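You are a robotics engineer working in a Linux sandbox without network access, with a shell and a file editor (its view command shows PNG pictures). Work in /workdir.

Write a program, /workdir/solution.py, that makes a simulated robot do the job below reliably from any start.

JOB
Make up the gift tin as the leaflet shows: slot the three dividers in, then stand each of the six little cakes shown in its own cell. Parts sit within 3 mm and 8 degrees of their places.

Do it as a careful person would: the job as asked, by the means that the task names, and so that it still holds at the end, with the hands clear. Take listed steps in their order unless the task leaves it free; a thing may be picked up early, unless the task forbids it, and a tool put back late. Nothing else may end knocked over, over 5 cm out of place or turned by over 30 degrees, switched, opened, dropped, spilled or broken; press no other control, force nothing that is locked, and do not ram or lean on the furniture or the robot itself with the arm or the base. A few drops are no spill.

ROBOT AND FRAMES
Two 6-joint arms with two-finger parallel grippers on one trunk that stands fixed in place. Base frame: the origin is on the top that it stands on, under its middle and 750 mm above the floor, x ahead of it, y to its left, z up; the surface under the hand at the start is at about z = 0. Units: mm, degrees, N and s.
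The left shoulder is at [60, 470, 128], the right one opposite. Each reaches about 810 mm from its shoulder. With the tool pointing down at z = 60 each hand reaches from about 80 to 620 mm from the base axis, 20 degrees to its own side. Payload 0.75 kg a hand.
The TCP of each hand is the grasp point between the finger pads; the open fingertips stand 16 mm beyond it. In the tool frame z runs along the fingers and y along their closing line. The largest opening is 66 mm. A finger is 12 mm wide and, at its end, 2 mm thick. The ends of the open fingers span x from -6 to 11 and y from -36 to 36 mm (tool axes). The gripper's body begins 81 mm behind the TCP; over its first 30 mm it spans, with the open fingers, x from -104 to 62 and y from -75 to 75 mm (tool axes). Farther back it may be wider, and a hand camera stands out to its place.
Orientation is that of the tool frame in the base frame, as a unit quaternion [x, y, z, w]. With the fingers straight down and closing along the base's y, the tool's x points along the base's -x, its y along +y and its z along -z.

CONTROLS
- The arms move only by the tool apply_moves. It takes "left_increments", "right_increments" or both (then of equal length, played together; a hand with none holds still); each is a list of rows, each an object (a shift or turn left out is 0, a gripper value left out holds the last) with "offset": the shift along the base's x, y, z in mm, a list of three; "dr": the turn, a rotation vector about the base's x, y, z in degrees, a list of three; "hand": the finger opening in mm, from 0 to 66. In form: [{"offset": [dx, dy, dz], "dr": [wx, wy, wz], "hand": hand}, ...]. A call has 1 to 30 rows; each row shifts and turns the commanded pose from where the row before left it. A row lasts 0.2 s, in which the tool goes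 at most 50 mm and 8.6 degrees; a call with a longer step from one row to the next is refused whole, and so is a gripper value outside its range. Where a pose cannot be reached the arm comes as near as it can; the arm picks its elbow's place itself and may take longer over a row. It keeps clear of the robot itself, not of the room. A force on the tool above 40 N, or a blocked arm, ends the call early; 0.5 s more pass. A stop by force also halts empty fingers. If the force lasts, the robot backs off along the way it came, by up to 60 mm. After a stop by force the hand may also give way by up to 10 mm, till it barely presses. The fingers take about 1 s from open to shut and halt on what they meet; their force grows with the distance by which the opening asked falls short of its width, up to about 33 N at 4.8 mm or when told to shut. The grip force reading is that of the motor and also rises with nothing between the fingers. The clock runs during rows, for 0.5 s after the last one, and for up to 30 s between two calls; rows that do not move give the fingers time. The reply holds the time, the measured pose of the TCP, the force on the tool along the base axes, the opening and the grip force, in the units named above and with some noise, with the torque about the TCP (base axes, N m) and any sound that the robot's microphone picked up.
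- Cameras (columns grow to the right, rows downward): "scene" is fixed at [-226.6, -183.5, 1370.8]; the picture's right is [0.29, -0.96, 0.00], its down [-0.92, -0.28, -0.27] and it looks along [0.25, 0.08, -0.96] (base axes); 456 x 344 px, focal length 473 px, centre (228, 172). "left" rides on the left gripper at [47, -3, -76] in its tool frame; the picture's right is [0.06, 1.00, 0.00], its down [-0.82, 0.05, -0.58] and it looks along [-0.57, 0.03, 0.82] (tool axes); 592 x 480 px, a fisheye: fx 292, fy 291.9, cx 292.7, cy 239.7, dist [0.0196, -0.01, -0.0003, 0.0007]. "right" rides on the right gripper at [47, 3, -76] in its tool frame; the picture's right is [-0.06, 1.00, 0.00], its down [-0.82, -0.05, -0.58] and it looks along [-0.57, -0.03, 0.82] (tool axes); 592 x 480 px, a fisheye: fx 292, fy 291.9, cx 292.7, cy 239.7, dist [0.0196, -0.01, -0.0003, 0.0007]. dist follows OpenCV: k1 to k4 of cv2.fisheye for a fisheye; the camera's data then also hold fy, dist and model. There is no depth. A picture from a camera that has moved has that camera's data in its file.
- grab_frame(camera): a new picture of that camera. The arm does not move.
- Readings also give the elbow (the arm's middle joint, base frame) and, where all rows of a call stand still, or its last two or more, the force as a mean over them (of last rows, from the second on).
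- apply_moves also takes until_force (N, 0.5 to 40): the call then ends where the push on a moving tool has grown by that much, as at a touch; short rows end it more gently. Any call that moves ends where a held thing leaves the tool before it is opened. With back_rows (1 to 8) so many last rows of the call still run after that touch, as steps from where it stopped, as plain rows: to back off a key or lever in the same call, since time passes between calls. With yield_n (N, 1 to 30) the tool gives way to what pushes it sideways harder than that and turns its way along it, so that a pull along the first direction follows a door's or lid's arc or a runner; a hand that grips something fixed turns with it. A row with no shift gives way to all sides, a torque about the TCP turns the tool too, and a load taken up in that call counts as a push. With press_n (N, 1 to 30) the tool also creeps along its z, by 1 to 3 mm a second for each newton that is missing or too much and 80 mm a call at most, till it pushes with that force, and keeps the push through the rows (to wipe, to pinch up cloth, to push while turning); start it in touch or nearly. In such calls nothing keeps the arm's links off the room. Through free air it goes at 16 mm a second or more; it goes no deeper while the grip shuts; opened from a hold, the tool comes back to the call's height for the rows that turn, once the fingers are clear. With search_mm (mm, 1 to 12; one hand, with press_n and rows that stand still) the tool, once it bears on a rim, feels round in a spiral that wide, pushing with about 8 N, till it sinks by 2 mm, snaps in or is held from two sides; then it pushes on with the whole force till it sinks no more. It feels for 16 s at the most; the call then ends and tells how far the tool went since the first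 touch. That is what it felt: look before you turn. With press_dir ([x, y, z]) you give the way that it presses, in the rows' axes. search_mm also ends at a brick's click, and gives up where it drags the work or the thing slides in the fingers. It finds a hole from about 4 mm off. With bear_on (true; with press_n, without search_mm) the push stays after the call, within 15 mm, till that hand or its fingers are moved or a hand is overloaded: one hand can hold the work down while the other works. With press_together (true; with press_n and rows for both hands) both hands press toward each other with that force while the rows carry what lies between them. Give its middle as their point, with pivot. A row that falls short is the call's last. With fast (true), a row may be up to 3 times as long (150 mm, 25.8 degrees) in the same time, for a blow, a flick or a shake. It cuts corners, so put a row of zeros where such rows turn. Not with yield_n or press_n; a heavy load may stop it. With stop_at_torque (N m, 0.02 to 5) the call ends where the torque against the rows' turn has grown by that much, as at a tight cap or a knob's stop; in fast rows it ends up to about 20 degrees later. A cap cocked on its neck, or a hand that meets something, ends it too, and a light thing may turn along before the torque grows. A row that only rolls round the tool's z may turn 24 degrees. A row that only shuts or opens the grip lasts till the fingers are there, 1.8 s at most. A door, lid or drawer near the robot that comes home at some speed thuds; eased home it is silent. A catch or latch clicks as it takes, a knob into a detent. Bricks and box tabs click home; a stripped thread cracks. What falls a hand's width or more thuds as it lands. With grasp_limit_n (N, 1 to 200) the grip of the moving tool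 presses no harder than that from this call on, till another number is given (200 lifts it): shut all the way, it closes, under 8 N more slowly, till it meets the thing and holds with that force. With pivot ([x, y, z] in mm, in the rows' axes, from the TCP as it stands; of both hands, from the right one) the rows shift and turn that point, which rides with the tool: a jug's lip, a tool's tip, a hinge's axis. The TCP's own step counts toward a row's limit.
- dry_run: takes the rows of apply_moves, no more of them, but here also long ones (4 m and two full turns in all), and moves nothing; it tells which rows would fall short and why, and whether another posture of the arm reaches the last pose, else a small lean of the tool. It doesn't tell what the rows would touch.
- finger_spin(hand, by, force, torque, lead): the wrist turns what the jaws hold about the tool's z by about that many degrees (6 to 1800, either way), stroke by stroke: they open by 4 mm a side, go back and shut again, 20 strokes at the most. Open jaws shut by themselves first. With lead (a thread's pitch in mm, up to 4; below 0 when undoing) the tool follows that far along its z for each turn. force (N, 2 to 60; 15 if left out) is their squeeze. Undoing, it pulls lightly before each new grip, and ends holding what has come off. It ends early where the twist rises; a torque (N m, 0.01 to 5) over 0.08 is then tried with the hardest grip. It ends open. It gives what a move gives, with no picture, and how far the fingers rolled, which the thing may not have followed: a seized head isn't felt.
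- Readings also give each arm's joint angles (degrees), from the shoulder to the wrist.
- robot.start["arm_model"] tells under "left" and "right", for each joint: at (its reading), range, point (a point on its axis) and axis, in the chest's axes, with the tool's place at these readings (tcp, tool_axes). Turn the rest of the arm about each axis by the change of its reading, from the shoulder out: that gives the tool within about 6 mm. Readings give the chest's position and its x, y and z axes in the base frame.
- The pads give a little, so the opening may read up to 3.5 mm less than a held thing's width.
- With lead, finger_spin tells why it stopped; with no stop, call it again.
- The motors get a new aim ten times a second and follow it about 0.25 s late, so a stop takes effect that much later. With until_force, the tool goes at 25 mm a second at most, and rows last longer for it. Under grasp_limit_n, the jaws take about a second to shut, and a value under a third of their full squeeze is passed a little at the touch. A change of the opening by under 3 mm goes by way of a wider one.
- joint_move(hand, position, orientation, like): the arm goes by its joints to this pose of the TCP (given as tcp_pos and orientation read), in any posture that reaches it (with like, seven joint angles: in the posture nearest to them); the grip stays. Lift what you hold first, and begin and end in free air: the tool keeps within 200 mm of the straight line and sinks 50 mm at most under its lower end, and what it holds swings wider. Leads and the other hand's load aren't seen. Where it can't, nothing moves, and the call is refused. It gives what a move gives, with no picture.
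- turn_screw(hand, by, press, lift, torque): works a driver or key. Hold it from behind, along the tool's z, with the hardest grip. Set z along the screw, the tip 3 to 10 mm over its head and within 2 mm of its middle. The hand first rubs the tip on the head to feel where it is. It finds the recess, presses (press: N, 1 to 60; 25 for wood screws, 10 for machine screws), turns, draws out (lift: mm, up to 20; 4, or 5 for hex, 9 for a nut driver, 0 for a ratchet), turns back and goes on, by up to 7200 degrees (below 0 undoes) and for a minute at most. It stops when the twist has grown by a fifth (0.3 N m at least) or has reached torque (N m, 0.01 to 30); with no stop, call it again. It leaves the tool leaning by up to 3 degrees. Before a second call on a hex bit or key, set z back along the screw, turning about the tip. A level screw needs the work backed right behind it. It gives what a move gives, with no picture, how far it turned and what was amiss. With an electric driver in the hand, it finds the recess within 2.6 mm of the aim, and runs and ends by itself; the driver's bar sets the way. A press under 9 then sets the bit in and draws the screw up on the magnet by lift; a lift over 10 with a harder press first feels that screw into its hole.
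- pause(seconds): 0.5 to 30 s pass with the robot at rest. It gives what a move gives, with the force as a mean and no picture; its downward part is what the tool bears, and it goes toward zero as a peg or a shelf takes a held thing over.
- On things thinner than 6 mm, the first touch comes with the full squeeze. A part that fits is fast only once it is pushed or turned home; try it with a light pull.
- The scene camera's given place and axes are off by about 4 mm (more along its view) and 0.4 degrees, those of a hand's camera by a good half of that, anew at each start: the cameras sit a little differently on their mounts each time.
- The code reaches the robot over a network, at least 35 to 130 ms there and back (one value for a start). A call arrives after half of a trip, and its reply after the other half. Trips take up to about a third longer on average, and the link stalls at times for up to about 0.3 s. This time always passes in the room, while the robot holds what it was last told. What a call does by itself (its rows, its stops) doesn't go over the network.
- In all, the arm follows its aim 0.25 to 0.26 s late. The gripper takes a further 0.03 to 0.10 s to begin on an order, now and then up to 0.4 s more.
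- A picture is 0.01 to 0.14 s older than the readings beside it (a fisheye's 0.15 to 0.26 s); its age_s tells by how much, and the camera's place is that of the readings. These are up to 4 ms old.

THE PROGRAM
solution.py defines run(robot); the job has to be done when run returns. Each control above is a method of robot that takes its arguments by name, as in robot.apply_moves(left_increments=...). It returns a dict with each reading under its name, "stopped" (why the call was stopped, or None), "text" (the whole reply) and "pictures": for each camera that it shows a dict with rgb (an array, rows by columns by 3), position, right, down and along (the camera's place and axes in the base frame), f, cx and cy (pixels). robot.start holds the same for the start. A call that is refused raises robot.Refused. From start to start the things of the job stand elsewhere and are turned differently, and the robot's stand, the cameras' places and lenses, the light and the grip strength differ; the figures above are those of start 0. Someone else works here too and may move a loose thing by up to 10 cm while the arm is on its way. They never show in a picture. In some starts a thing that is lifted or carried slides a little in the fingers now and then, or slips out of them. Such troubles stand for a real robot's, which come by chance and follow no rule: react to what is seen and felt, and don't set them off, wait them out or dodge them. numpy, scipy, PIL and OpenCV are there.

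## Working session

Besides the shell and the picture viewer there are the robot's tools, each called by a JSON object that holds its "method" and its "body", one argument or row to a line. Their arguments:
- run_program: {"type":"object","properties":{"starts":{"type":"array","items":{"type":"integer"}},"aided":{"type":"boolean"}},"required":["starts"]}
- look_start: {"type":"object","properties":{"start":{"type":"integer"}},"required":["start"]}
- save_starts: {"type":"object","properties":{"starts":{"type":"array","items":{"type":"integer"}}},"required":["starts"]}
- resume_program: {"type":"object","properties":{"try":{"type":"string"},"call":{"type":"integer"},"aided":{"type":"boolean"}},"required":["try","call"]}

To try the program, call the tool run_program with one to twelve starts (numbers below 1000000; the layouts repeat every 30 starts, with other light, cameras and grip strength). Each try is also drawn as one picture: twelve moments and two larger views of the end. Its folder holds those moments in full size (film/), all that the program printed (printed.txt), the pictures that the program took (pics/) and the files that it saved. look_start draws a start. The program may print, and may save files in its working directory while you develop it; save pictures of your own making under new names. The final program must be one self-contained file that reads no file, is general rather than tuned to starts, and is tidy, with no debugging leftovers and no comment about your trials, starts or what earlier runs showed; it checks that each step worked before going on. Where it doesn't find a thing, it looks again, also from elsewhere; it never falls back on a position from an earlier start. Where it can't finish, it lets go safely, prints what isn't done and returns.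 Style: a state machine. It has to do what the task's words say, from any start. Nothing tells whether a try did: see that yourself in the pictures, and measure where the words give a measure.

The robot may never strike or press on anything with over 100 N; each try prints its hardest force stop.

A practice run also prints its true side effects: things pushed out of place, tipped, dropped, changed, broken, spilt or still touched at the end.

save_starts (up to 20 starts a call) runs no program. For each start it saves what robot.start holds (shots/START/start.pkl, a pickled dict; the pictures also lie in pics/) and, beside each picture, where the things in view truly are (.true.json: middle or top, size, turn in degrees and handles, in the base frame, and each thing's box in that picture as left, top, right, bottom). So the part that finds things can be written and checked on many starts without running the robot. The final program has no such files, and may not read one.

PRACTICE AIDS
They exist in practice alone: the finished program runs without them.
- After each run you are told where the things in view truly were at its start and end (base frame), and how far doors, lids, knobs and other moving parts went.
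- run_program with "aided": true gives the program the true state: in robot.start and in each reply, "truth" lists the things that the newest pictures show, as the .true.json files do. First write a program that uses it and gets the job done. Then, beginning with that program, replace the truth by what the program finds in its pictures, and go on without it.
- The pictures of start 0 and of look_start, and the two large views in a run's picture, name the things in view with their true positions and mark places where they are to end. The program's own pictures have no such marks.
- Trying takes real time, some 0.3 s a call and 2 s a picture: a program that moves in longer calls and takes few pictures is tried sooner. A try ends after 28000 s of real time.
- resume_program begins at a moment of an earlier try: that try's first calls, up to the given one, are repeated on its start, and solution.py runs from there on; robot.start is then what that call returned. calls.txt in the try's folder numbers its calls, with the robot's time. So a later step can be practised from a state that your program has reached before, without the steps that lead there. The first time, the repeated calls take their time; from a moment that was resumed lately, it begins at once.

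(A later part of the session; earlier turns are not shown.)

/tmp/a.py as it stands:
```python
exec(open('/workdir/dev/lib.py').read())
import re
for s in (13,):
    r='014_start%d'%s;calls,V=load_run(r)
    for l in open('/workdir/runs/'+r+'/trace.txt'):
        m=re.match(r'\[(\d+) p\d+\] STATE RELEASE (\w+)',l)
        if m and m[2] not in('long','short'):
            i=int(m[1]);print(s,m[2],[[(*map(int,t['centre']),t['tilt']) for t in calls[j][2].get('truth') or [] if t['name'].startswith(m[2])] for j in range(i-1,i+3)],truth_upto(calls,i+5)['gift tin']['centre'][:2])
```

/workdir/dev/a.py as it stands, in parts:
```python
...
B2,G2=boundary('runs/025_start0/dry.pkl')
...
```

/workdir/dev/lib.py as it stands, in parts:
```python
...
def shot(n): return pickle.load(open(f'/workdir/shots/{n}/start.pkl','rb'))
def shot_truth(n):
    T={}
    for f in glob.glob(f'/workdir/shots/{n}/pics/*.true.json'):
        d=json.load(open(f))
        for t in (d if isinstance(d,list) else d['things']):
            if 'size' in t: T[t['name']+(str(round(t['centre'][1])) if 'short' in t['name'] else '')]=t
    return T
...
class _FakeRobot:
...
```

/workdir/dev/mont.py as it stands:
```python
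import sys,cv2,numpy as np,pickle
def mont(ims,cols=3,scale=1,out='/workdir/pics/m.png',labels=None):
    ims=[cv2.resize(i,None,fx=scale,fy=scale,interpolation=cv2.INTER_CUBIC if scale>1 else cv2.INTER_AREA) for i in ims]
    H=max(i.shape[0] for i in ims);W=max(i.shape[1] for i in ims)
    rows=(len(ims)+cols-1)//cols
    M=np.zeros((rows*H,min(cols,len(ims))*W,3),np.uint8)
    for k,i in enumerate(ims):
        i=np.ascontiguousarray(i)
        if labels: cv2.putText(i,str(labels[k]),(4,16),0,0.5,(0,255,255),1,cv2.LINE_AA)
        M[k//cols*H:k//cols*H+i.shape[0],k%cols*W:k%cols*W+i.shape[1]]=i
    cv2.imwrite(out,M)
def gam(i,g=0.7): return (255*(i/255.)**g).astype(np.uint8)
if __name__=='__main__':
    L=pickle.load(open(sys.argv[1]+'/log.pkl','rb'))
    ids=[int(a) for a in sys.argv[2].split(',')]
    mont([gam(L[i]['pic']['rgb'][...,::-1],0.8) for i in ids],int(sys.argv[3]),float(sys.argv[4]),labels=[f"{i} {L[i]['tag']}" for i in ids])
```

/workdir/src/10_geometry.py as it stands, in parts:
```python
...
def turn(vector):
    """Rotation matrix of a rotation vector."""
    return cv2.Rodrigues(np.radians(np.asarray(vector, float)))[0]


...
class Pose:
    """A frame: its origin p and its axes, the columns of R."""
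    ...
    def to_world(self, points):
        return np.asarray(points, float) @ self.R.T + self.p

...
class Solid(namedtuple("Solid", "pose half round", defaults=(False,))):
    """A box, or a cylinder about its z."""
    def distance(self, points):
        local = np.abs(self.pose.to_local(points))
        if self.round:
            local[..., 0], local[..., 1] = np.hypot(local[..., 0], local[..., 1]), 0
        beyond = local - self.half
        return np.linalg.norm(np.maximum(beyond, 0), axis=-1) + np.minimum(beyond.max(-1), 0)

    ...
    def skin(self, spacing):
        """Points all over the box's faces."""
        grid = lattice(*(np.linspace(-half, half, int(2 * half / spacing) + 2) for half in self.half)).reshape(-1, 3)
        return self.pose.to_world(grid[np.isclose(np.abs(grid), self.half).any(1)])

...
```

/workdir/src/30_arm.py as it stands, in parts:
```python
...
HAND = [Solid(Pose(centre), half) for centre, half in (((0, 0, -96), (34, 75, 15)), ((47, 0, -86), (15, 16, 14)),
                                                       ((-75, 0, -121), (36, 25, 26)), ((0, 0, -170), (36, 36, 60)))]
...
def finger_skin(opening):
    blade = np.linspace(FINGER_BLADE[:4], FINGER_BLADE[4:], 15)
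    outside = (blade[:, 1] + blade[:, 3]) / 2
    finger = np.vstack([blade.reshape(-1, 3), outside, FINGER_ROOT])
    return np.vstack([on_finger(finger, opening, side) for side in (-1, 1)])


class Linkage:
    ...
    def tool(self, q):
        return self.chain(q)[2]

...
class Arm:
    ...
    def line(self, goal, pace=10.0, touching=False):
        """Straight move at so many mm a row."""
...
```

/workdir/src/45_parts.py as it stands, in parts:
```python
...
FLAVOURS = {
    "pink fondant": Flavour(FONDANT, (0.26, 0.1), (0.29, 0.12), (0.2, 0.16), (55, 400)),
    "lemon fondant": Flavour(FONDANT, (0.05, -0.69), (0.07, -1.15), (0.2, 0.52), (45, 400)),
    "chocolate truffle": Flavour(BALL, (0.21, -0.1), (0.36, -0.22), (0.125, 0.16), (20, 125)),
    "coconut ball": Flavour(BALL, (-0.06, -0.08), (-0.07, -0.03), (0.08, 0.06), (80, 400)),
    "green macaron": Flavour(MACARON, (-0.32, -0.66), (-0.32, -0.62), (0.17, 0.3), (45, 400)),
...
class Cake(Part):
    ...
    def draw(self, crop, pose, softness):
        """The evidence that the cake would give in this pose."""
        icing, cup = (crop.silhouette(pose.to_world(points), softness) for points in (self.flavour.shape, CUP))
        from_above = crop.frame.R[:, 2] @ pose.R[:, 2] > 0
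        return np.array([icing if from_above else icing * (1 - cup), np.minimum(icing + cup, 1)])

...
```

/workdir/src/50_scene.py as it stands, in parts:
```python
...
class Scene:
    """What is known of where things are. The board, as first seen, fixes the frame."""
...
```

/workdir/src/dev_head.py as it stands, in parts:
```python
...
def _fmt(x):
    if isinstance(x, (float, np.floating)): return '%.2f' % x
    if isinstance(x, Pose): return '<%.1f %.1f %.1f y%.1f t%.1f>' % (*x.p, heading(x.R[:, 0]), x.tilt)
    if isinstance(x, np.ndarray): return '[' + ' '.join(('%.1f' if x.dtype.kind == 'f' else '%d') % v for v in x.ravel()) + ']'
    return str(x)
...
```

```bash
cd /workdir && cat src/20_vision.py; cat dev/lib.py; cat dev/t_dry.py dev/a.py dev/a2.py src/exp4.py dev/ed.py
```

```text
# ---------------------------------------------------------------- pictures

BOARD_RGB = np.array([120.0, 155.0, 175.0])  # pictures are balanced so that the board has this colour


def chroma(rgb):
    """Log red/green, log blue/green and brightness."""
    rgb = rgb + 4
    return np.log(rgb[..., 0] / rgb[..., 1]), np.log(rgb[..., 2] / rgb[..., 1]), rgb.max(-1)


def is_board(rgb):
    r, b, v = chroma(rgb)
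    return ramp(r, -0.08, -0.15) * ramp(r, -0.45, -0.38) * ramp(b, 0.02, 0.06) * ramp(v, 45, 65)


def is_wood(rgb):
    r, b, v = chroma(rgb)
    return ramp(r, 0.04, 0.1) * ramp(b, -0.15, -0.25) * ramp(b, -0.75, -0.6) * ramp(v, 50, 80)


def is_tin(rgb):
    r, b, v = chroma(rgb)
    return ramp(r, 0, -0.08) * ramp(b, 0.08, 0.03) * ramp(b, -0.5, -0.4) * ramp(v, 135, 115)


def is_lining(rgb):
    r, b, v = chroma(rgb)
    return (ramp(r, -0.2, -0.13) * ramp(r, 0.12, 0.06) * ramp(b, -0.3, -0.22) * ramp(b, 0.04, -0.02)
            * ramp(v, 40, 60))


def is_gold(rgb):
    r, b, v = chroma(rgb)
    return (ramp(r, -0.2, -0.12) * ramp(r, 0.2, 0.14) * ramp(b, -0.17, -0.25) * ramp(b, -0.75, -0.65)
            * ramp(v, 25, 40))


def is_card(rgb):
    """The dividers' gold, where it cannot be taken for wood."""
    r, b, _ = chroma(rgb)
    return is_gold(rgb) * ramp(b + 2 * r, -0.17, -0.23)


def is_paper(rgb):
    r, b, v = chroma(rgb)
    return (ramp(r, -0.16, -0.11) * ramp(r, 0.06, 0.02) * ramp(b, -0.2, -0.13) * ramp(b, 0.09, 0.05)
            * ramp(v, 80, 110))


def is_cup(rgb):
    r, b, v = chroma(rgb)
    return np.maximum(ramp(v, 60, 45), ramp(v, 130, 100) * ramp(r + b, -0.12, -0.07) * ramp(r, -0.02, 0.04))


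def brighter(inside, outside):
    return ramp(outside.sum(-1) / (inside.sum(-1) + 10), 1.15, 1.4)


def greener(inside, outside):
    return ramp(sum(chroma(outside)[:2]) - sum(chroma(inside)[:2]), 0.04, 0.1)


def board_top_edge(inside, outside):
    return is_board(inside) * is_wood(outside)


def board_foot_edge(inside, outside):
    r, b, _ = chroma(inside)
    return ramp(r, 0.05, -0.05) * ramp(b, -0.25, -0.1) * is_wood(outside)


def tin_outer_edge(inside, outside):
    return is_tin(inside) * is_board(outside) * np.maximum(brighter(inside, outside), greener(inside, outside))


def tin_inner_edge(inside, outside):
    return is_tin(inside) * is_lining(outside) * np.maximum(brighter(inside, outside), greener(inside, outside))


def gold_edge(inside, outside):
    (r, b, _), (outer_r, outer_b, _) = chroma(inside), chroma(outside)
    golden = ramp(r, -0.24, -0.17) * ramp(r, 0.2, 0.14) * ramp(b + 2 * r, -0.1, -0.18) * ramp(b, -0.04, -0.12)
    stands_out = np.maximum(is_wood(outside), brighter(outside, inside)) * (1 - is_card(outside))
    return np.maximum(golden * ramp(r - b - outer_r + outer_b, 0.1, 0.18), is_card(inside) * stands_out)


def paper_edge(inside, outside):
    return is_paper(inside) * is_wood(outside)


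def stand_edge(inside, outside):
    (r, b, _), (outer_r, outer_b, _) = chroma(inside), chroma(outside)
    return ramp(r, -0.16, -0.11) * ramp(r - b, 0.12, 0.06) * ramp(outer_r - outer_b, 0.08, 0.14)


def finger_edge(inside, outside):
    return ramp(inside.max(-1), 130, 100) * brighter(inside, outside)


def disc(size):
    return cv2.getStructuringElement(cv2.MORPH_ELLIPSE, (size, size))


def balance(colours, gain):
    """Gains that give the board its known colour. A camera keeps its tint, but not its exposure."""
    if gain is None:
        r, b, v = chroma(colours)
        blueness = np.where((v > 95) & (r < -0.03) & (b > -0.06) & (r + b < 0.04), b - r, -1)
        board = blueness >= np.sort(blueness)[-300] - 0.05
        return BOARD_RGB / np.median(colours[board], 0)
    board = is_board(colours * gain) > 0.5
    return gain * BOARD_RGB[1] / np.percentile(colours[board, 1] * gain[1], 60) if board.sum() > 1000 else gain


def camera_pose(picture):
    axes = np.array([picture["right"], picture["down"], picture["along"]], float).T
    return Pose(picture["position"], Rotation.from_matrix(axes).as_matrix())


class View:
    """A colour-balanced picture with its camera."""

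    def __init__(self, picture, gain=None):
        self.focal = np.array([picture["f"], picture.get("fy", picture["f"])])
        self.centre = np.array([picture["cx"], picture["cy"]])
        self.fisheye = picture.get("dist")
        self.camera = camera_pose(picture)
        rgb = np.asarray(picture["rgb"], np.float32)
        self.gain = balance(cv2.blur(rgb, (5, 5))[::2, ::2].reshape(-1, 3), gain)
        self.rgb = rgb * self.gain.astype(np.float32)
        self.smooth = cv2.GaussianBlur(self.rgb, (0, 0), 0.8)
        self.usable = np.zeros(rgb.shape[:2], np.uint8)
        self.usable[3:-3, 3:-3] = 1
        self.screens = []  # the other arm, where it was when the picture was taken

    def distort(self, angle):
        return 1 + np.polyval(np.r_[self.fisheye[::-1], 0], angle ** 2)

    def pixels(self, points):
        """Where points given in the camera's own frame appear."""
        if self.fisheye is None:
            return points[..., :2] / np.maximum(points[..., 2:], 1) * self.focal + self.centre
        radius = np.linalg.norm(points[..., :2], axis=-1, keepdims=True) + 1e-9
        angle = np.arctan2(radius, points[..., 2:])
        return points[..., :2] * (angle * self.distort(angle) / radius) * self.focal + self.centre

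    def project(self, points):
        return self.pixels(self.camera.to_local(points))

    def rays(self, pixels):
        flat = (np.asarray(pixels, float) - self.centre) / self.focal
        depth = np.ones_like(flat[..., :1])
        if self.fisheye is not None:
            angle = seen = np.linalg.norm(flat, axis=-1, keepdims=True)
            for _ in range(4):
                angle = seen / self.distort(angle)
            flat, depth = unit(flat) * np.sin(angle), np.cos(angle)
        return unit(np.concatenate([flat, depth], -1)) @ self.camera.R.T

    def at_height(self, pixels, height):
        rays = self.rays(pixels)
        return self.camera.p + rays * (height - self.camera.p[2]) / np.minimum(rays[..., 2:], -1e-3)

    def sample(self, pixels, image=None):
        image = self.rgb if image is None else image
        grid = np.clip(pixels, -50, 5000).astype(np.float32).reshape(len(pixels), -1, 2)
        return cv2.remap(image, grid, None, cv2.INTER_LINEAR).reshape(pixels.shape[:-1] + image.shape[2:])

    def shows(self, pixels):
        return self.sample(pixels, self.usable) > 0

    def sees(self, points, screens):
        return self.shows(self.project(points)) & ~hidden(self.screens + screens, self.camera.p, points)

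    def sighting(self, outline, place, screens=()):
        """Of a thing whose pose in the world is place(x)."""
        return Sighting(self, outline, lambda x: self.camera.inverse() @ place(x), screens)

    def find_pattern(self, patches, middle, reach, yaws, step=4.0):
        """The level pose near middle at which patches (evidence, centre, half) hold most evidence."""
        extent = reach + max(np.abs(centre).max() + max(half) for _, centre, half in patches)
        ticks = np.arange(-extent, extent + step, step)
        flat = lattice(ticks, ticks, [0])[:, :, 0]
        allowed = np.linalg.norm(flat, axis=-1) < reach
        found = []
        for yaw in yaws:
            frame = Pose(middle, turn(Z * yaw))
            pixels = self.project(frame.to_world(flat))
            score = 0
            for evidence, centre, half in patches:
                mean = ndimage.uniform_filter(self.sample(pixels, evidence * self.usable), np.array(half) // step * 2 + 1)
                score = score + np.roll(mean, np.round(np.divide(centre, -step)).astype(int), (0, 1))[allowed]
            found.append((score.max(), Pose(frame.to_world(flat[allowed][score.argmax()]) * (1, 1, 0), frame.R)))
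        return max(found, key=first)

    def find_edges(self, pixels, normals, reach, test, gap):
        """Offset along each normal to the likeliest edge that passes test, and the trust in it."""
        steps = np.arange(-reach - gap - 2, reach + gap + 3)
        along = normals[:, None, None, ::-1] * (-1, 1) * np.array([-1.5, 0, 1.5])[:, None]
        lines = pixels[:, None] + normals[:, None] * steps[:, None]
        profile = ndimage.gaussian_filter1d(self.sample(lines[:, :, None] + along).mean(2), 0.7, axis=1)
        at = np.arange(gap + 2, len(steps) - gap - 2)
        inside, outside = profile[:, at - gap], profile[:, at + gap]
        change, gradient = unit(outside - inside), np.gradient(profile, axis=1)
        before, slope, after = ((gradient[:, at + k] * change).sum(2) for k in (-1, 0, 1))
        trust = test(inside, outside) * (slope >= before) * (slope > after) * ramp(slope, 2, 7)
        trust = trust * self.shows(lines[:, at])
        score = trust * np.sqrt(np.abs(slope)) * np.exp(-(steps[at] / reach) ** 2)
        best = np.arange(len(pixels)), score.argmax(1)
        fraction = 0.5 * (before - after)[best] / np.minimum((before - 2 * slope + after)[best], -1e-6)
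        return steps[at][best[1]] + np.clip(fraction, -0.5, 0.5), trust[best]


class Edge(namedtuple("Edge", "points along outward test gap", defaults=(3,))):
    """Points on a thing's outline, with the colour test for its two sides."""

    def where(self, keep):
        return self._replace(points=self.points[keep], along=self.along[keep], outward=self.outward[keep])


def straight_edges(lines, test, spacing, **options):
    """An Edge through all the given (start, end, outward) lines."""
    parts = []
    for start, end, outward in lines:
        way = np.subtract(end, start)
        count = max(2, int(np.linalg.norm(way) / spacing))
        parts.append([np.linspace(start, end, count), np.tile(unit(way), (count, 1)), np.tile(outward, (count, 1))])
    return Edge(*(np.vstack(column) for column in zip(*parts)), test, **options)


# outline(eye) lists a thing's edges as seen from eye, place(x) is its pose in the camera's frame
# for parameters x, and screens are the solids that may hide it.
Sighting = namedtuple("Sighting", "view outline place screens", defaults=((),))


class Match(namedtuple("Match", "x information pull stiffness found sought")):
    """Fitted parameters, what the pictures told of them, and the edge points found and sought in each."""

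    def about(self, block):
        """Information and pull on some of the parameters, allowing for the doubt in the others."""
        rest = np.setdiff1d(np.arange(len(self.x)), block)
        share = np.linalg.solve((self.information + self.stiffness)[rest][:, rest], self.information[rest][:, block]).T
        return (self.information[block] - share @ self.information[rest])[:, block], self.pull[block] - share @ self.pull[rest]

    @property
    def share(self):
        return self.found.sum() / max(self.sought.sum(), 10)


def match_edges(sightings, prior, reaches):
    """Fit parameters, believed to be zero with covariance prior, to edges sought ever more narrowly."""
    x = np.zeros(len(prior))
    stiffness = np.linalg.inv(prior)

    def misses(guess):
        return [((sighting.view.pixels(sighting.place(guess).to_world(seen[:, :3])) - seen[:, 3:5]) * seen[:, 5:7]).sum(1)
                for sighting, seen in zip(sightings, measured)]

    for reach in reaches:
        measured = [measure_edges(sighting, x, reach) for sighting in sightings]
        noise = max(0.5, reach / 6)
        trust = np.concatenate([seen[:, 7] for seen in measured])
        for _ in range(3):
            miss = np.concatenate(misses(x))
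            slopes = np.array([np.concatenate(misses(x + 1e-3 * step)) - miss for step in np.eye(len(x))]) / 1e-3
            weighted = slopes * trust / (6 * (noise ** 2 + miss ** 2))
            information = weighted @ slopes.T
            pull = information @ x - weighted @ miss
            x = np.linalg.solve(information + stiffness, pull)
    found = [((seen[:, 7] > 0.3) & (np.abs(miss) < 1.3)).sum() for seen, miss in zip(measured, misses(x))]
    return Match(x, information, pull, stiffness, np.array(found), np.array([len(seen) for seen in measured]))


def measure_edges(sighting, x, reach):
    """One row for each edge point in view: the point, where it was found, the normal there and the trust."""
    view, pose = sighting.view, sighting.place(x)
    rows = [np.zeros((0, 8))]
    for edge in sighting.outline(pose.inverse().p):
        if len(edge.points):
            points = pose.to_world(edge.points)
            edge = edge.where(view.shows(view.pixels(points))
                              & ~hidden([*view.screens, *sighting.screens], view.camera.p, view.camera.to_world(points)))
        if len(edge.points):
            pixels, ahead, out = (view.pixels(pose.to_world(edge.points + 0.1 * step))
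                                  for step in (0, edge.along, edge.outward))
            normals = unit(ahead - pixels)[:, ::-1] * (-1, 1)
            normals *= np.sign(((out - pixels) * normals).sum(1, keepdims=True))
            offset, trust = view.find_edges(pixels, normals, reach, edge.test, edge.gap)
            rows.append(np.c_[edge.points, pixels + normals * offset[:, None], normals, trust])
    return np.vstack(rows)


def spread(*sigmas):
    return np.diag(np.square(np.array(sigmas, float)))


import glob,pickle,sys,json,time
sys.path.insert(0,'/workdir/dev')
from mont import mont,gam
for _f in sorted(glob.glob('/workdir/src/[1-9]*.py'))+['/workdir/src/dev_head.py']:
    exec(compile(open(_f).read(),_f,'exec'))
def shot(n): return pickle.load(open(f'/workdir/shots/{n}/start.pkl','rb'))
def shot_truth(n):
    T={}
    for f in glob.glob(f'/workdir/shots/{n}/pics/*.true.json'):
        d=json.load(open(f))
        for t in (d if isinstance(d,list) else d['things']):
            if 'size' in t: T[t['name']+(str(round(t['centre'][1])) if 'short' in t['name'] else '')]=t
    return T
def bgr(v,g=0.8): return gam(np.clip(v.rgb[...,::-1],0,255),g).copy()
def draw(im,px,col=(0,0,255),s=1,r=0):
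    for p in np.asarray(px).reshape(-1,2):
        cv2.circle(im,tuple(np.round(((p+.5)*s-.5)*16).astype(int).tolist()),int(16*max(r,.6)),col,-1,cv2.LINE_AA,4)
def poly(im,px,col=(0,0,255),s=1,closed=True):
    cv2.polylines(im,[np.round(((np.asarray(px).reshape(-1,2)+.5)*s-.5)*16).astype(np.int32)],closed,col,1,cv2.LINE_AA,4)
def up(im,s): return cv2.resize(im,None,fx=s,fy=s,interpolation=cv2.INTER_CUBIC)
def load_run(name):
    run=glob.glob('/workdir/runs/'+name)[0]
    calls,views=pickle.load(open(run+'/calls.pkl','rb'))
    files=[f for f in sorted(glob.glob(run+'/pics/*.png'),key=lambda f:int(f.split('/')[-1].split('_')[0])) if not f.split('/')[-1].startswith('000')]
    grabs=[(i,c) for i,c in enumerate(calls) if c[0]=='grab_frame']
    V={}
    for k,((i,c),f) in enumerate(zip(grabs,files),1):
        cam=c[1]['camera']
        assert f.endswith(cam+'.png'),(f,cam)
        if k in views: V[k]=(f,c,i,cam,views[k])
    class L(dict):
        def __missing__(s,k):
            f,c,i,cam,(p,R,us,gain)=V[k]
            pic=dict(c[2]['pictures'][cam]);pic['rgb']=cv2.imread(f)[...,::-1];pic['index']=None
            v=View(pic,gain);v.gain=gain;v.rgb=(pic['rgb']*gain).astype(np.float32);v.smooth=cv2.GaussianBlur(v.rgb,(0,0),.8);v.camera=Pose(p,R);v.index=k;v.side=cam;v.call=i;v.truth=c[2].get('truth')
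            v.usable=np.unpackbits(us)[:v.usable.size].reshape(v.usable.shape)
            s[k]=v;return v
    return calls,L()
class _FakeRobot:
    def __init__(s): s.start=shot(0)
def scene_at(name,V,k):
    """Scene as known right after picture k."""
    sn=pickle.load(open(glob.glob('/workdir/runs/'+name)[0]+'/snaps.pkl','rb'))[k]
    P=lambda p:p and Pose(*p)
    sc=Scene(_FakeRobot())
    sc.board,sc.tin,sc.leaflet,sc.stand=[P(sn[a]) for a in('board','tin','leaflet','stand')]
    for part,(p,pl) in zip(sc.dividers+sc.cakes,sn['parts']): part.pose,part.placed=P(p),pl
    V[k].screens=[Solid(P(p),h,r) for p,h,r in sn['screens']]
    sc.tool,sc.grip,sc.opening,sc.held=P(sn['tool']),P(sn['grip']),sn['opening'],sn['held']
    sc.by={p.name:p for p in sc.dividers+sc.cakes}
    return sc
def tagged(name,tag):
    import re
    for l in open(glob.glob('/workdir/runs/'+name)[0]+'/trace.txt'):
        m=re.match(r'\[\d+ p(\d+)\] +(?:%s) (\w+ \w+)'%tag,l)
        if m: yield int(m[1]),m[2]
def cake_crop(v,pose,shape=None,mm=28,px=160,g=.8):
    c=v.project(pose.p).astype(int);d=math.dist(v.camera.p,pose.p);h=int(mm*292/d);s=px/h
    im=up(cv2.copyMakeBorder(bgr(v,g),200,200,200,200,cv2.BORDER_CONSTANT)[c[1]-h+200:c[1]+h+200,c[0]-h+200:c[0]+h+200],s)
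    for P in ((shape,CUP) if shape is not None else ()):
        poly(im,cv2.convexHull((v.project(pose.to_world(P))-c+h).astype(np.float32)),s=s)
    return im
def truth_upto(calls,i):
    T={}
    for c in calls[:i+1]:
        if isinstance(c[2],dict):
            for t in c[2].get('truth') or []:
                if 'size' in t: T[t['name']]=t
    return T
def replay(name):
    """Re-run all looks of a run with the present code; yields (scene, arms, views, calls, call index)."""
    run=glob.glob('/workdir/runs/'+name)[0]
    calls,_=pickle.load(open(run+'/calls.pkl','rb'));S=pickle.load(open(run+'/snaps.pkl','rb'))
    files=[f for f in sorted(glob.glob(run+'/pics/*.png'),key=lambda f:int(f.split('/')[-1].split('_')[0])) if not f.split('/')[-1].startswith('000')]
    grabs=[i for i,c in enumerate(calls) if c[0]=='grab_frame']
    class R:
        start=calls[0][2];k=0
        def grab_frame(s,camera):
            r=calls[grabs[s.k]][2];pic=dict(r['pictures'][camera]);pic['rgb']=cv2.imread(files[s.k])[...,::-1];s.k+=1;pic['index']=s.k
            return dict(pictures={camera:pic})
    rob=R();sc=Scene(rob);P=lambda p:p and Pose(*p);sc.by={p.name:p for p in sc.dividers+sc.cakes}
    side=lambda k:calls[grabs[k-1]][1]['camera']
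    while rob.k<len(grabs):
        k=rob.k+1;i=grabs[k-1]
        last=[c for c in calls[:i] if c[0]!='grab_frame' and isinstance(c[2],dict)][-1]
        sc.arms[0].readings.update(last[2])
        if side(k)=='scene':
            v=sc.overview()
            if not sc.board: sc.find_board(v);sc.find_tin(v)
            continue
        arm=sc.arms[side(k)=='right']
        if k not in S:
            if k<=2: arm.find_mount(arm.photograph());continue
            rob.k+=1;continue
        arms=[arm]+[sc.other(arm)]*(k<len(grabs) and grabs[k]==i+1 and side(k+1)==sc.other(arm).side)
        sn=S[k];sc.leaflet,sc.stand=P(sn['leaflet']),P(sn['stand'])
        for part,(p,pl) in zip(sc.dividers+sc.cakes,sn['parts']): part.pose,part.placed=P(p),pl
        views=sc.look(*arms)
        if arm.gain is None: arm.gain=views[0].gain
        sc.grip=P(sn['grip']);sc.old_tin=P(sn['tin'])
        _DEV['views'].clear()
        yield sc,arms,views,calls,i
exec(open('/workdir/dev/lib.py').read())
import re
sc=Scene(_FakeRobot())
def cases(f):
    for side,path,text in pickle.load(open(f,'rb')):
        m=re.search(r"\(row (\d+): ([^;]*); short by ([\d.]+) mm and ([\d.]+)",text)
        yield sc.arms[side=='right'],path,(m and int(m[1])-1),m and m[2],m and float(m[3])
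if __name__=='__main__':
  bad=[];good=[]
  for arm,path,k,why,short in cases('/workdir/runs/025_start0/dry.pkl'):
    def feats(q):
        P,_,t=arm.linkage.chain(q);H=t.to_world(np.vstack([HAND_SKIN,finger_skin(66)]))
        up=Solid(facing(P[1],P[2]-P[1])@Pose(Z*132),(1,1,132),True)
        base=[s.carried_by(Pose(arm.linkage.shoulder*(1,1,0))) for s in ARM_BASE]
        return clearance([up],H,300),clearance(base[1:],H,300),clearance(base[:1],H,300)
    if k is None: good+=[feats(path[-1])]
    elif 'body' in why: bad.append(feats(path[k-1]));good.append(feats(path[k-2]))
    else: print(why,_fmt(path[k]))
  bad,good=np.array(bad),np.array(good);print(len(bad),len(good))
  im=np.full((800,1600,3),255,np.uint8)
  for A,c in((good,(0,160,0)),(bad,(0,0,255))):
    draw(im,A[:,[0,1]]*5+(0,200),c,r=3);draw(im,A[:,[2,1]]*5+(1000,200),c,r=3)
  for v in range(0,1600,100): cv2.line(im,(v,0),(v,800),(200,200,200));cv2.line(im,(0,v),(1600,v),(200,200,200))
  cv2.imwrite('/workdir/pics/m.png',im)
__name__='x'
exec(open('/workdir/dev/t_dry.py').read())
from scipy.optimize import least_squares
def boundary(f):
    B=[];G=[]
    for arm,path,k,why,short in cases(f):
        if k is None: G.append((arm,path[-1]));continue
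        if 'body' not in why or k<3: continue
        d=math.dist(arm.linkage.tool(path[k]).p,arm.linkage.tool(path[k-1]).p);q=path[k]+(path[k-1]-path[k])*min(short/d,2)
        B.append((arm,q))
    return B,G
B,G=boundary('runs/026_start0/dry.pkl');print(len(B),len(G))
B2,G2=boundary('runs/025_start0/dry.pkl')
im=np.full((800,1800,3),255,np.uint8)
for j,zz in enumerate((0,-50,-100)):
    for A,c in((G,(0,160,0)),(B,(0,0,255))):
        P=np.array([a.linkage.tool(q).to_world((0,0,zz)) for a,q in A]);draw(im,np.c_[np.hypot(P[:,0],P[:,1])*2.5+600*j,800-P[:,2]*2.5],c,r=3)
for v in range(0,1800,100): cv2.line(im,(v,0),(v,800),(200,200,200));cv2.line(im,(0,v),(1800,v),(200,200,200))
cv2.imwrite('/workdir/pics/m.png',im)
T=[a.linkage.tool(q) for a,q in B]
def res(x):
    sk=Solid(Pose(),(1,1,1)).skin(.3)*(x[1],x[2],x[4])+(x[0],0,x[3])
    return [Solid(Pose(),(x[5],x[5],x[6]),True).distance(t.to_world(sk)).min()-x[7] for t in T]
r=least_squares(res,[-20,83,75,-100,30,50,130,10],loss='soft_l1',f_scale=2);print(r.x,np.percentile(r.fun,[1,10,25,75,90,99]))
exec(open('/workdir/dev/a.py').read().split("im=np.full")[0])
from collections import defaultdict
parts=dict(finger=finger_skin(66),rail=HAND[0].skin(8),cam=HAND[1].skin(8),big=HAND[2].skin(8),wrist=HAND[3].skin(8))
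def stats(B,solids):
    D=defaultdict(list)
    for a,q in B:
        t=a.linkage.tool(q);P={k:t.to_world(v) for k,v in parts.items()};P['fore']=a.forearm(q).to_world(FOREARM.skin(10))
        d,k,j=min((clearance([s],p,200),k,j) for k,p in P.items() for j,s in enumerate(solids(a)))
        D[k,j].append(d)
    for k in sorted(D): print(k,len(D[k]),_fmt(np.percentile(D[k],[0,10,50,90,100])))
stats(B,lambda a:STAND);print();stats(G,lambda a:STAND);print()
stats(B2,lambda a:[s.carried_by(Pose(a.linkage.shoulder*(1,1,0))) for s in ARM_BASE])
import re
def _exp(robot):
    scene=Scene(robot);rng=np.random.default_rng(int(robot.start['left_tcp_pos'][1]));out=[]
    for a in scene.arms: a.line(a.home,40)
    arm=scene.arms[1]
    for n in range(450):
        q0=arm.joints;cmd=arm.command
        while 1:
            a=rng.uniform(-150,10);d=turn(Z*a)[:,0];z=rng.uniform(20,160);yaw=rng.uniform(0,360);lean=rng.uniform(-50,30)
            far=pointing_down(d*40+unit(d-Y)*170+Z*z,yaw,lean);near=pointing_down(d*40+Z*z,yaw,lean)
            qs=[arm.linkage.joints(Pose(p,far.R)) for p in np.linspace(far.p,near.p,23)]
            pre=list(np.linspace(q0,qs[0],9)[1:-1])
            if min(map(arm.linkage.margin,qs))>0 and np.abs(np.diff(qs,axis=0)).max()<20 and min(Planner.room(arm,q,66,STAND) for q in pre+qs[:1])>40: break
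        path=np.array(pre+qs);rows=[]
        for p in path:
            t=arm.linkage.tool(p);s=t.step_from(cmd);cmd=t;rows.append({'offset':s[:3].tolist(),'dr':s[3:].tolist()})
        try: r=robot._r.dry_run(**{arm.side+'_increments':rows})
        except robot.Refused: continue
        out.append((arm.side,path,r['text']))
    _pickle.dump(out,open('dry.pkl','wb'))
    # what is the command after a shortfall
    def show(tag):
        q=arm.joints;trace(tag,arm.reading,arm.command,arm.linkage.joints(arm.command)-arm.linkage.droop(q)-q,arm.lag.state[:6])
    def tour():
        for p in ((150,-250,200),(300,-300,150),(250,-450,250),(150,-250,200)):
            arm.line(pointing_down(p,90),30);show('tour')
    tour()
    try: arm.line(pointing_down((-20,-60,200),90),10)
    except Trouble as e: trace('T',e)
    show('short');arm.readings.update(robot.pause(seconds=2));show('pause');tour();tour()
def run(robot): _dev_run(robot,_exp)
import glob
def sub(f,a,b):
    f=glob.glob(f'/workdir/src/{f}*')[0]
    s=open(f).read(); assert s.count(a)==1,(f,a,s.count(a)); open(f,'w').write(s.replace(a,b))
```

```bash
cd /workdir && cat > dev/a3.py <<'E'
exec(open('/workdir/dev/lib.py').read())
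for n in range(30):
    T=shot_truth(n);s=shot(n)
    sh=[np.array(s['arm_model'][k]['point'][1])+s['chest position'] for k in('left','right')]
    out=[]
    for k,t in T.items():
        c=np.array(t['centre'])
        if k in FLAVOURS:
            d=min(math.dist(c[:2],p[:2]) for p in sh);d0=math.hypot(*c[:2])
            if d<260 or d0<130: out.append(f"{k.split()[0]}{c[:2].astype(int)} t{t['tilt']:.0f} sh{d:.0f} st{d0:.0f}")
    print(n,sh[0][:2].round(),sh[1][:2].round(),' | '.join(out))
E
python dev/a3.py; python dev/a2.py; cat dev/report.py dev/calls.py
```

```text
0 [ 60. 470.] [  60. -470.] coconut[ 188 -253] t0 sh252 st315
1 [ 60. 470.] [  60. -470.] raspberry[ 84 -67] t0 sh404 st107 | coconut[ 190 -272] t0 sh237 st332
2 [ 60. 470.] [  60. -470.] 
3 [ 60. 470.] [  60. -470.] raspberry[-60 -75] t0 sh413 st96 | coconut[ 24 -83] t102 sh389 st86
4 [ 60. 470.] [  60. -470.] coconut[ 190 -272] t0 sh237 st332
5 [ 60. 470.] [  60. -470.] raspberry[  69 -104] t0 sh366 st125 | coconut[ 190 -272] t0 sh237 st332
6 [ 60. 470.] [  60. -470.] 
7 [ 60. 470.] [  60. -470.] 
8 [ 60. 470.] [  60. -470.] raspberry[  96 -307] t21 sh167 st322 | coconut[ 240 -372] t0 sh205 st443 | purple[ 168 -240] t0 sh254 st293
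9 [ 60. 470.] [  60. -470.] chocolate[ 44 -99] t19 sh371 st108
10 [ 60. 470.] [  60. -470.] green[ 14 -91] t0 sh382 st92
11 [ 60. 470.] [  60. -470.] green[ 126 -288] t94 sh194 st314 | raspberry[ 218 -306] t0 sh228 st376
12 [ 60. 470.] [  60. -470.] chocolate[ 105 -237] t0 sh237 st259 | coconut[ 290 -372] t0 sh250 st472
13 [ 60. 470.] [  60. -470.] 
14 [ 60. 470.] [  60. -470.] coconut[ 190 -272] t0 sh237 st332
15 [ 60. 470.] [  60. -470.] 
16 [ 60. 470.] [  60. -470.] chocolate[92 34] t0 sh437 st98 | raspberry[ -54 -110] t0 sh378 st123 | coconut[ 190 -272] t0 sh237 st332
17 [ 60. 470.] [  60. -470.] 
18 [ 60. 470.] [  60. -470.] 
19 [ 60. 470.] [  60. -470.] 
20 [ 60. 470.] [  60. -470.] chocolate[ 195 -250] t20 sh258 st317
21 [ 60. 470.] [  60. -470.] 
22 [ 60. 470.] [  60. -470.] chocolate[ 231 -283] t0 sh253 st365 | raspberry[  95 -273] t20 sh200 st289 | purple[ 168 -240] t0 sh254 st293
23 [ 60. 470.] [  60. -470.] chocolate[ 66 -86] t0 sh384 st108
24 [ 60. 470.] [  60. -470.] 
25 [ 60. 470.] [  60. -470.] coconut[119 -29] t0 sh445 st122
26 [ 60. 470.] [  60. -470.] 
27 [ 60. 470.] [  60. -470.] green[ 74 -51] t0 sh419 st90 | raspberry[  95 -249] t20 sh224 st267
28 [ 60. 470.] [  60. -470.] chocolate[120 -43] t0 sh431 st127
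29 [ 60. 470.] [  60. -470.] 
407 43
('big', 1) 1 [-6.8 -6.8 -6.8 -6.8 -6.8]
('big', 3) 68 [-12.7 -9.9 -6.1 -0.8 2.6]
('cam', 1) 3 [-8.2 -8.0 -7.5 -5.9 -5.5]
('cam', 3) 31 [-14.8 -11.6 -6.9 -4.6 -3.3]
('finger', 0) 29 [0.3 4.2 5.5 8.2 140.9]
('finger', 1) 45 [-6.2 -2.8 -1.1 3.0 4.3]
('finger', 2) 22 [-4.6 -1.9 1.6 4.4 8.8]
('finger', 3) 37 [-8.7 -7.2 -3.1 -1.4 1.8]
('fore', 3) 3 [-18.1 -16.3 -9.0 -7.0 -6.5]
('rail', 1) 15 [-15.2 -12.2 -2.6 4.3 5.7]
('rail', 3) 144 [-21.1 -16.0 -6.1 -0.5 2.3]
('wrist', 3) 9 [-21.5 -21.1 -19.3 -9.5 -9.4]

('big', 3) 11 [-5.4 -4.5 2.8 12.8 15.8]
('cam', 3) 5 [-16.7 -15.1 1.1 9.0 12.8]
('finger', 1) 4 [5.4 5.8 8.9 13.4 14.4]
('finger', 2) 1 [7.0 7.0 7.0 7.0 7.0]
('finger', 3) 20 [-6.4 -2.3 3.3 15.2 17.8]
('rail', 3) 2 [-10.0 -9.8 -9.0 -8.2 -8.0]

('big', 0) 1 [46.7 46.7 46.7 46.7 46.7]
('big', 1) 16 [-22.8 -15.3 -0.2 32.2 35.7]
('cam', 1) 14 [-4.9 -2.0 15.5 29.0 34.5]
('finger', 0) 19 [3.1 16.6 26.5 36.5 43.1]
('finger', 1) 38 [-11.2 -7.2 20.5 41.2 47.9]
('rail', 0) 2 [32.3 33.2 36.9 40.6 41.5]
('rail', 1) 28 [-4.0 4.1 17.2 28.3 30.4]
('wrist', 1) 5 [2.8 6.3 15.2 19.6 19.8]
"""Summary of runs: troubles and end errors from the traces' TRUE lines (aided runs)."""
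import sys,glob,re,pickle,math,numpy as np
def truth_upto(calls):
    T={}
    for c in calls:
        if isinstance(c[2],dict):
            for t in c[2].get('truth') or []:
                if 'size' in t: T[t['name']]=t
    return T
names=['pink fondant cake','chocolate truffle','green macaron','lemon fondant cake','raspberry dome','coconut ball']
cells=[(x,y) for x in(29.5,-29.5) for y in(59,0,-59)]
for pat in sys.argv[1:]:
  for run in sorted(glob.glob('/workdir/runs/'+pat+'*'),key=lambda r:(r.split('_start')[0],int(r.split('start')[-1]))):
    tr=open(run+'/trace.txt').read()
    out=run.split('/')[-1]+' picks %d'%tr.count('STATE PICK')+' '+tr.strip().split('\n')[-1]
    try:
        calls,_=pickle.load(open(run+'/calls.pkl','rb'));T=truth_upto(calls);T0=truth_upto(calls[:12])
        tin=T['gift tin'];a=math.radians(tin['yaw']+90);R=np.array([[math.cos(a),-math.sin(a)],[math.sin(a),math.cos(a)]])
        out+=' tin %+d %+d %+d°'%(*(np.subtract(tin['centre'],T0['gift tin']['centre'])[:2]),tin['yaw']+90)+' err '+' '.join('%.1f'%math.dist(T[n]['centre'][:2],tin['centre'][:2]+R@c)+('/t%d'%T[n]['tilt'] if T[n]['tilt'] else '') for n,c in zip(names,cells))
    except Exception as e: pass
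    print(out)
    for l in tr.split('\n'):
        if 'TROUBLE' in l or 'Error' in l: print('    ',l[:150])
import pickle,sys,numpy as np
np.set_printoptions(precision=1,suppress=True,linewidth=200)
r,a,b=sys.argv[1],int(sys.argv[2]),int(sys.argv[3])
calls,_=pickle.load(open(f'/workdir/runs/{r}/calls.pkl','rb'));last={}
for i,(n,k,rep) in enumerate(calls[:b+1]):
    if n!='apply_moves' or not isinstance(rep,dict): continue
    side='left' if 'left_increments' in k else 'right';rows=k[side+'_increments'];p=np.array(rep[side+'_tcp_pos']);q=np.delete(rep[side+'_joint angles'],2)
    if i>=a: print(i,side[0],len(rows),'cmd',np.sum([x.get('offset',[0,0,0]) for x in rows],0),rows[0].get('hand',''),'moved',p-last[side][0],'dq',q-last[side][1],'F',np.array(rep[side+'_force']),'w',rep[side+'_gripper_width'],rep[side+'_grip_force'])
    last[side]=p,q
```

```bash
cd /workdir && cat > dev/a4.py <<'E'
exec(open('/workdir/dev/a.py').read().split("im=np.full")[0])
sk=np.vstack([finger_skin(66)]+[h.skin(10) for h in HAND])
im=np.full((800,1600,3),255,np.uint8)
for row,rot in enumerate((0,1)):
  for a,q in B2:
    P=a.linkage.tool(q).to_world(sk)-a.linkage.shoulder*(1,1,0)
    if rot: P=P@turn(Z*a.linkage.sense*q[0])
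    elif a.side=='left': P=P*(1,-1,1)
    for j,(lo,hi) in enumerate(((0,50),(50,100),(100,160),(160,220))):
        m=(P[:,2]>lo)&(P[:,2]<=hi)&(np.abs(P[:,:2]).max(1)<195)
        draw(im,P[m,:2]+(200+400*j,200+400*row),(255,0,0) if a.side=='left' else (0,0,255),r=1)
for v in range(0,1600,50): cv2.line(im,(v,0),(v,800),(200,200,200) if v%200 else (0,0,0));cv2.line(im,(0,v),(1600,v),(200,200,200)if v%200 else (0,0,0))
cv2.imwrite('pics/m.png',im)
E
python dev/a4.py
```

```text
407 43
```

View /workdir/pics/m.png

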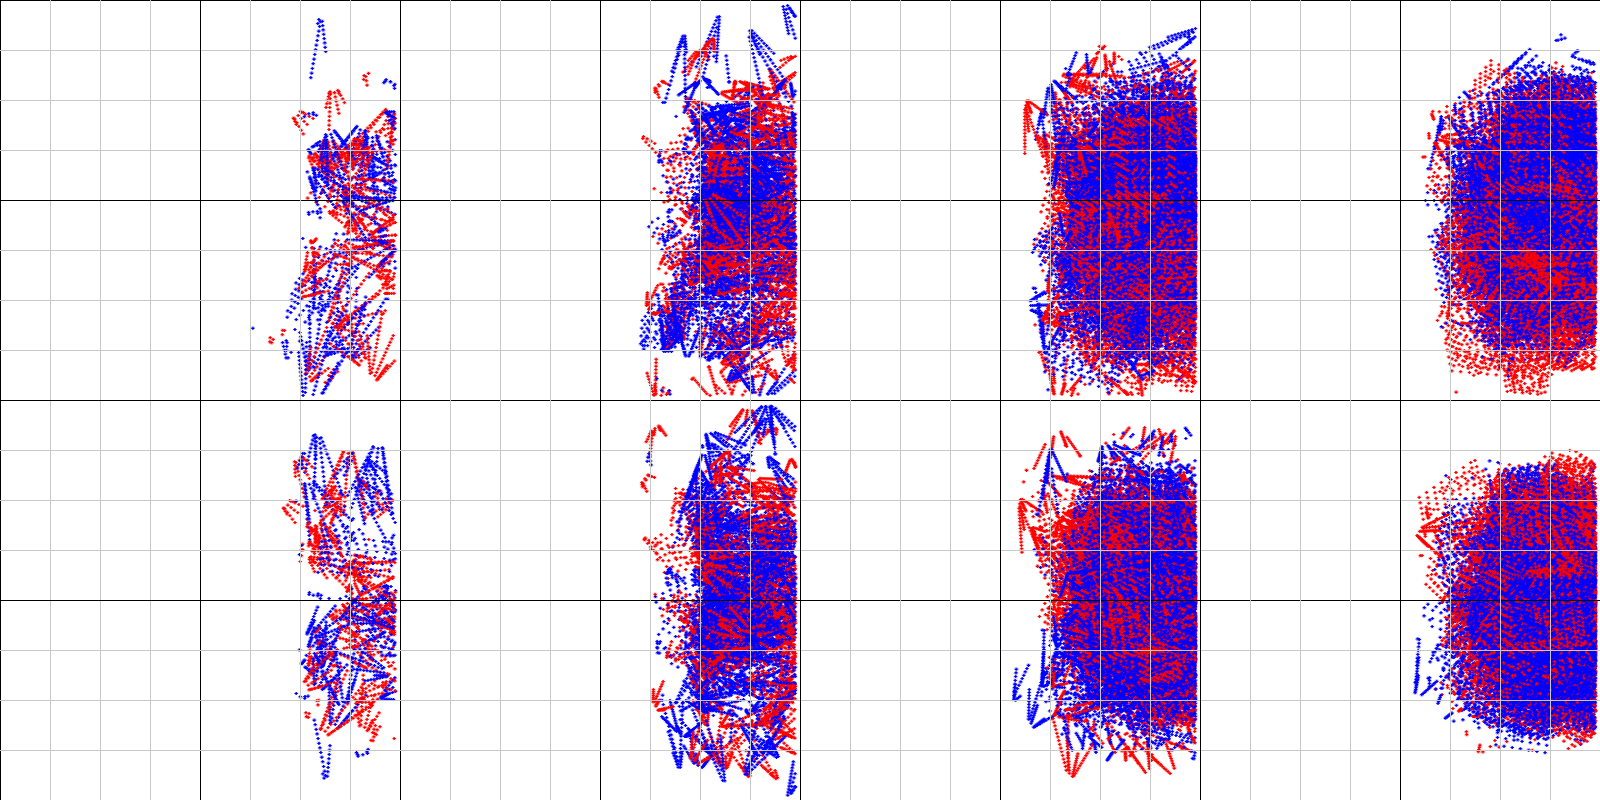

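```bash
cd /workdir && cat > dev/a4.py <<'E'
exec(open('/workdir/dev/a.py').read().split("im=np.full")[0])
sk=np.vstack([finger_skin(66)]+[h.skin(10) for h in HAND])
PP=[(a.linkage.tool(q).to_world(sk)-a.linkage.shoulder*(1,1,0)) for a,q in B2]
def res(x):
    return [min(Solid(Pose(),x[:3]).distance(P).min(),Solid(Pose(),(x[3],x[3],x[4]),True).distance(P).min()) for P in PP]
r=least_squares(res,[105,105,70,40,160],loss='soft_l1',f_scale=2);print(r.x,np.percentile(r.fun,[0,1,10,25,75,90,95,99,100]))
for (a,q),f in zip(B2,r.fun):
    if abs(f)>8: print(a.side,_fmt(q),round(f))
PP=[(a.linkage.tool(q).to_world(sk)-a.linkage.shoulder*(1,1,0)) for a,q in G2]
print(np.percentile(res(r.x),[0,1,10,25]))
E
python dev/a4.py
```

```text
407 43
[107.54  73.8   82.05  50.71 176.38] [-14.88 -11.78  -5.6   -3.07   2.52   5.76   7.84  11.93  13.39]
right [16.2 -16.8 152.6 40.5 64.0 52.8] 10
right [-6.7 -21.2 156.4 50.5 78.9 95.9] -9
right [10.2 -3.4 140.8 21.7 77.5 52.7] -8
right [-1.6 -10.9 146.1 -25.5 97.1 -9.8] 8
right [16.6 -32.3 143.2 -15.4 106.4 55.8] 12
right [17.0 -31.7 157.2 32.1 55.1 84.5] 13
left [11.6 -22.2 161.9 -52.5 47.8 20.8] -13
left [20.2 -34.8 167.8 -44.6 20.4 15.5] -15
left [11.5 -8.1 140.7 -9.6 92.5 101.8] 8
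left [-5.3 -7.9 140.7 6.6 90.2 81.2] 11
left [5.9 -41.1 163.9 -38.4 26.3 136.4] 10
[-16.68  -8.93   3.48  17.99]
```

```bash
cd /workdir && cat > dev/a4.py <<'E'
exec(open('/workdir/dev/lib.py').read())
sc=Scene(_FakeRobot())
sk=np.vstack([finger_skin(66)]+[h.skin(10) for h in HAND])
for a in sc.arms:
  for q in ((133,-15,163,-66,59,145),(129,-18,152,-36,65,131)):
    P=a.linkage.tool(np.array(q,float)).to_world(sk)-a.linkage.shoulder*(1,1,0)
    print(a.side,a.linkage.tool(np.array(q,float)).p-a.linkage.shoulder*(1,1,0),P.min(0),P.max(0),Solid(Pose(),(107,74,82)).distance(P).min(),Solid(Pose(),(51,51,176),True).distance(P).min(),Solid(Pose(X*-50),(157,74,82)).distance(P).min())
E
python dev/a4.py; grep -h "out of reach" runs/0{1,2}*/trace.txt | cut -c1-260 | tail -20
```

```text
left [  22.86 -204.91   54.5 ] [-153.33 -240.88   36.78] [ 55.36 -44.84 233.77] 9.821526946792023 26.9492226282852 9.821526946792023
left [  -4.54 -174.75   59.19] [-169.04 -240.74   41.06] [ 37.92 -75.03 269.  ] 23.727920227201754 41.5867479356986 23.727920227201754
right [ 22.79 204.89  54.6 ] [-153.39   44.81   36.89] [ 55.29 240.86 233.87] 9.880730296689139 26.938531780071543 9.880730296689139
right [ -4.6  174.75  59.3 ] [-169.09   75.04   41.18] [ 37.86 240.74 269.12] 23.736948463686304 41.60657085751183 23.736948463686304
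[213 p59] TEXT right hand out of reach, approached as far as the arm can: row 3 (row 3: the arm would meet the robot's body; short by 7.0 mm and 2.0 degrees) | stops so far: 1, the hardest at 46 N
[214 p59] TEXT right hand out of reach, approached as far as the arm can: row 3 (row 3: the arm would meet the robot's body; short by 4.0 mm and 1.0 degrees) | stops so far: 1, the hardest at 46 N
[215 p59] TEXT right hand out of reach, approached as far as the arm can: row 3 (row 3: the arm would meet the robot's body; short by 5.0 mm and 1.0 degrees) | stops so far: 1, the hardest at 46 N
[216 p59] TEXT right hand out of reach, approached as far as the arm can: row 3 (row 3: the arm would meet the robot's body; short by 3.0 mm and 1.0 degrees) | stops so far: 1, the hardest at 46 N
[228 p62] TEXT right hand out of reach, approached as far as the arm can: row 6 (row 6: the arm would meet the robot's body; short by 18.0 mm and 6.0 degrees) | stops so far: 1, the hardest at 46 N
[229 p62] TEXT right hand out of reach, approached as far as the arm can: row 1 (row 1: the arm would meet the robot's body; short by 6.0 mm and 3.0 degrees) | stops so far: 1, the hardest at 46 N
[230 p62] TEXT right hand out of reach, approached as far as the arm can: row 1 (row 1: the arm would meet the robot's body; short by 6.0 mm and 3.0 degrees) | stops so far: 1, the hardest at 46 N
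[233 p62] TEXT right hand out of reach, approached as far as the arm can: row 6 (row 6: joint 6 at its end (1 is at the shoulder); short by 5.0 mm and 2.0 degrees) | stops so far: 1, the hardest at 46 N
[234 p62] TEXT right hand out of reach, approached as far as the arm can: row 1 (row 1: the arm can't take that pose from this posture; short by 15.0 mm and 6.0 degrees) | stops so far: 1, the hardest at 46 N
[235 p62] TEXT right hand out of reach, approached as far as the arm can: row 1 (row 1: joint 6 at its end (1 is at the shoulder); short by 18.0 mm and 7.0 degrees) | stops so far: 1, the hardest at 46 N
[236 p62] TEXT right hand out of reach, approached as far as the arm can: row 1 (row 1: joint 6 at its end (1 is at the shoulder); short by 8.0 mm and 8.0 degrees) | stops so far: 1, the hardest at 46 N
[237 p62] TEXT right hand out of reach, approached as far as the arm can: row 1 (row 1: joint 6 at its end (1 is at the shoulder); short by 9.0 mm and 2.0 degrees) | stops so far: 1, the hardest at 46 N
[359 p101] TEXT right hand out of reach, approached as far as the arm can: row 6 (row 6: the arm would meet the robot's body; short by 5.0 mm and 0.0 degrees)
[360 p101] TEXT right hand out of reach, approached as far as the arm can: row 2 (row 2: the arm would meet the robot's body; short by 4.0 mm and 0.0 degrees)
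[361 p101] TEXT right hand out of reach, approached as far as the arm can: row 4 (row 4: the arm would meet the robot's body; short by 4.0 mm and 1.0 degrees)
[362 p101] TEXT right hand out of reach, approached as far as the arm can: row 4 (row 4: the arm would meet the robot's body; short by 5.0 mm and 1.0 degrees)
[363 p101] TEXT right hand out of reach, approached as far as the arm can: row 1 (row 1: the arm would meet the robot's body; short by 5.0 mm and 1.0 degrees)
[364 p101] TEXT right hand out of reach, approached as far as the arm can: row 1 (row 1: the arm would meet the robot's body; short by 5.0 mm and 1.0 degrees)
[365 p101] TEXT right hand out of reach, approached as far as the arm can: row 1 (row 1: the arm would meet the robot's body; short by 5.0 mm and 1.0 degrees)
[366 p101] TEXT right hand out of reach, approached as far as the arm can: row 1 (row 1: the arm would meet the robot's body; short by 5.0 mm and 1.0 degrees)
```

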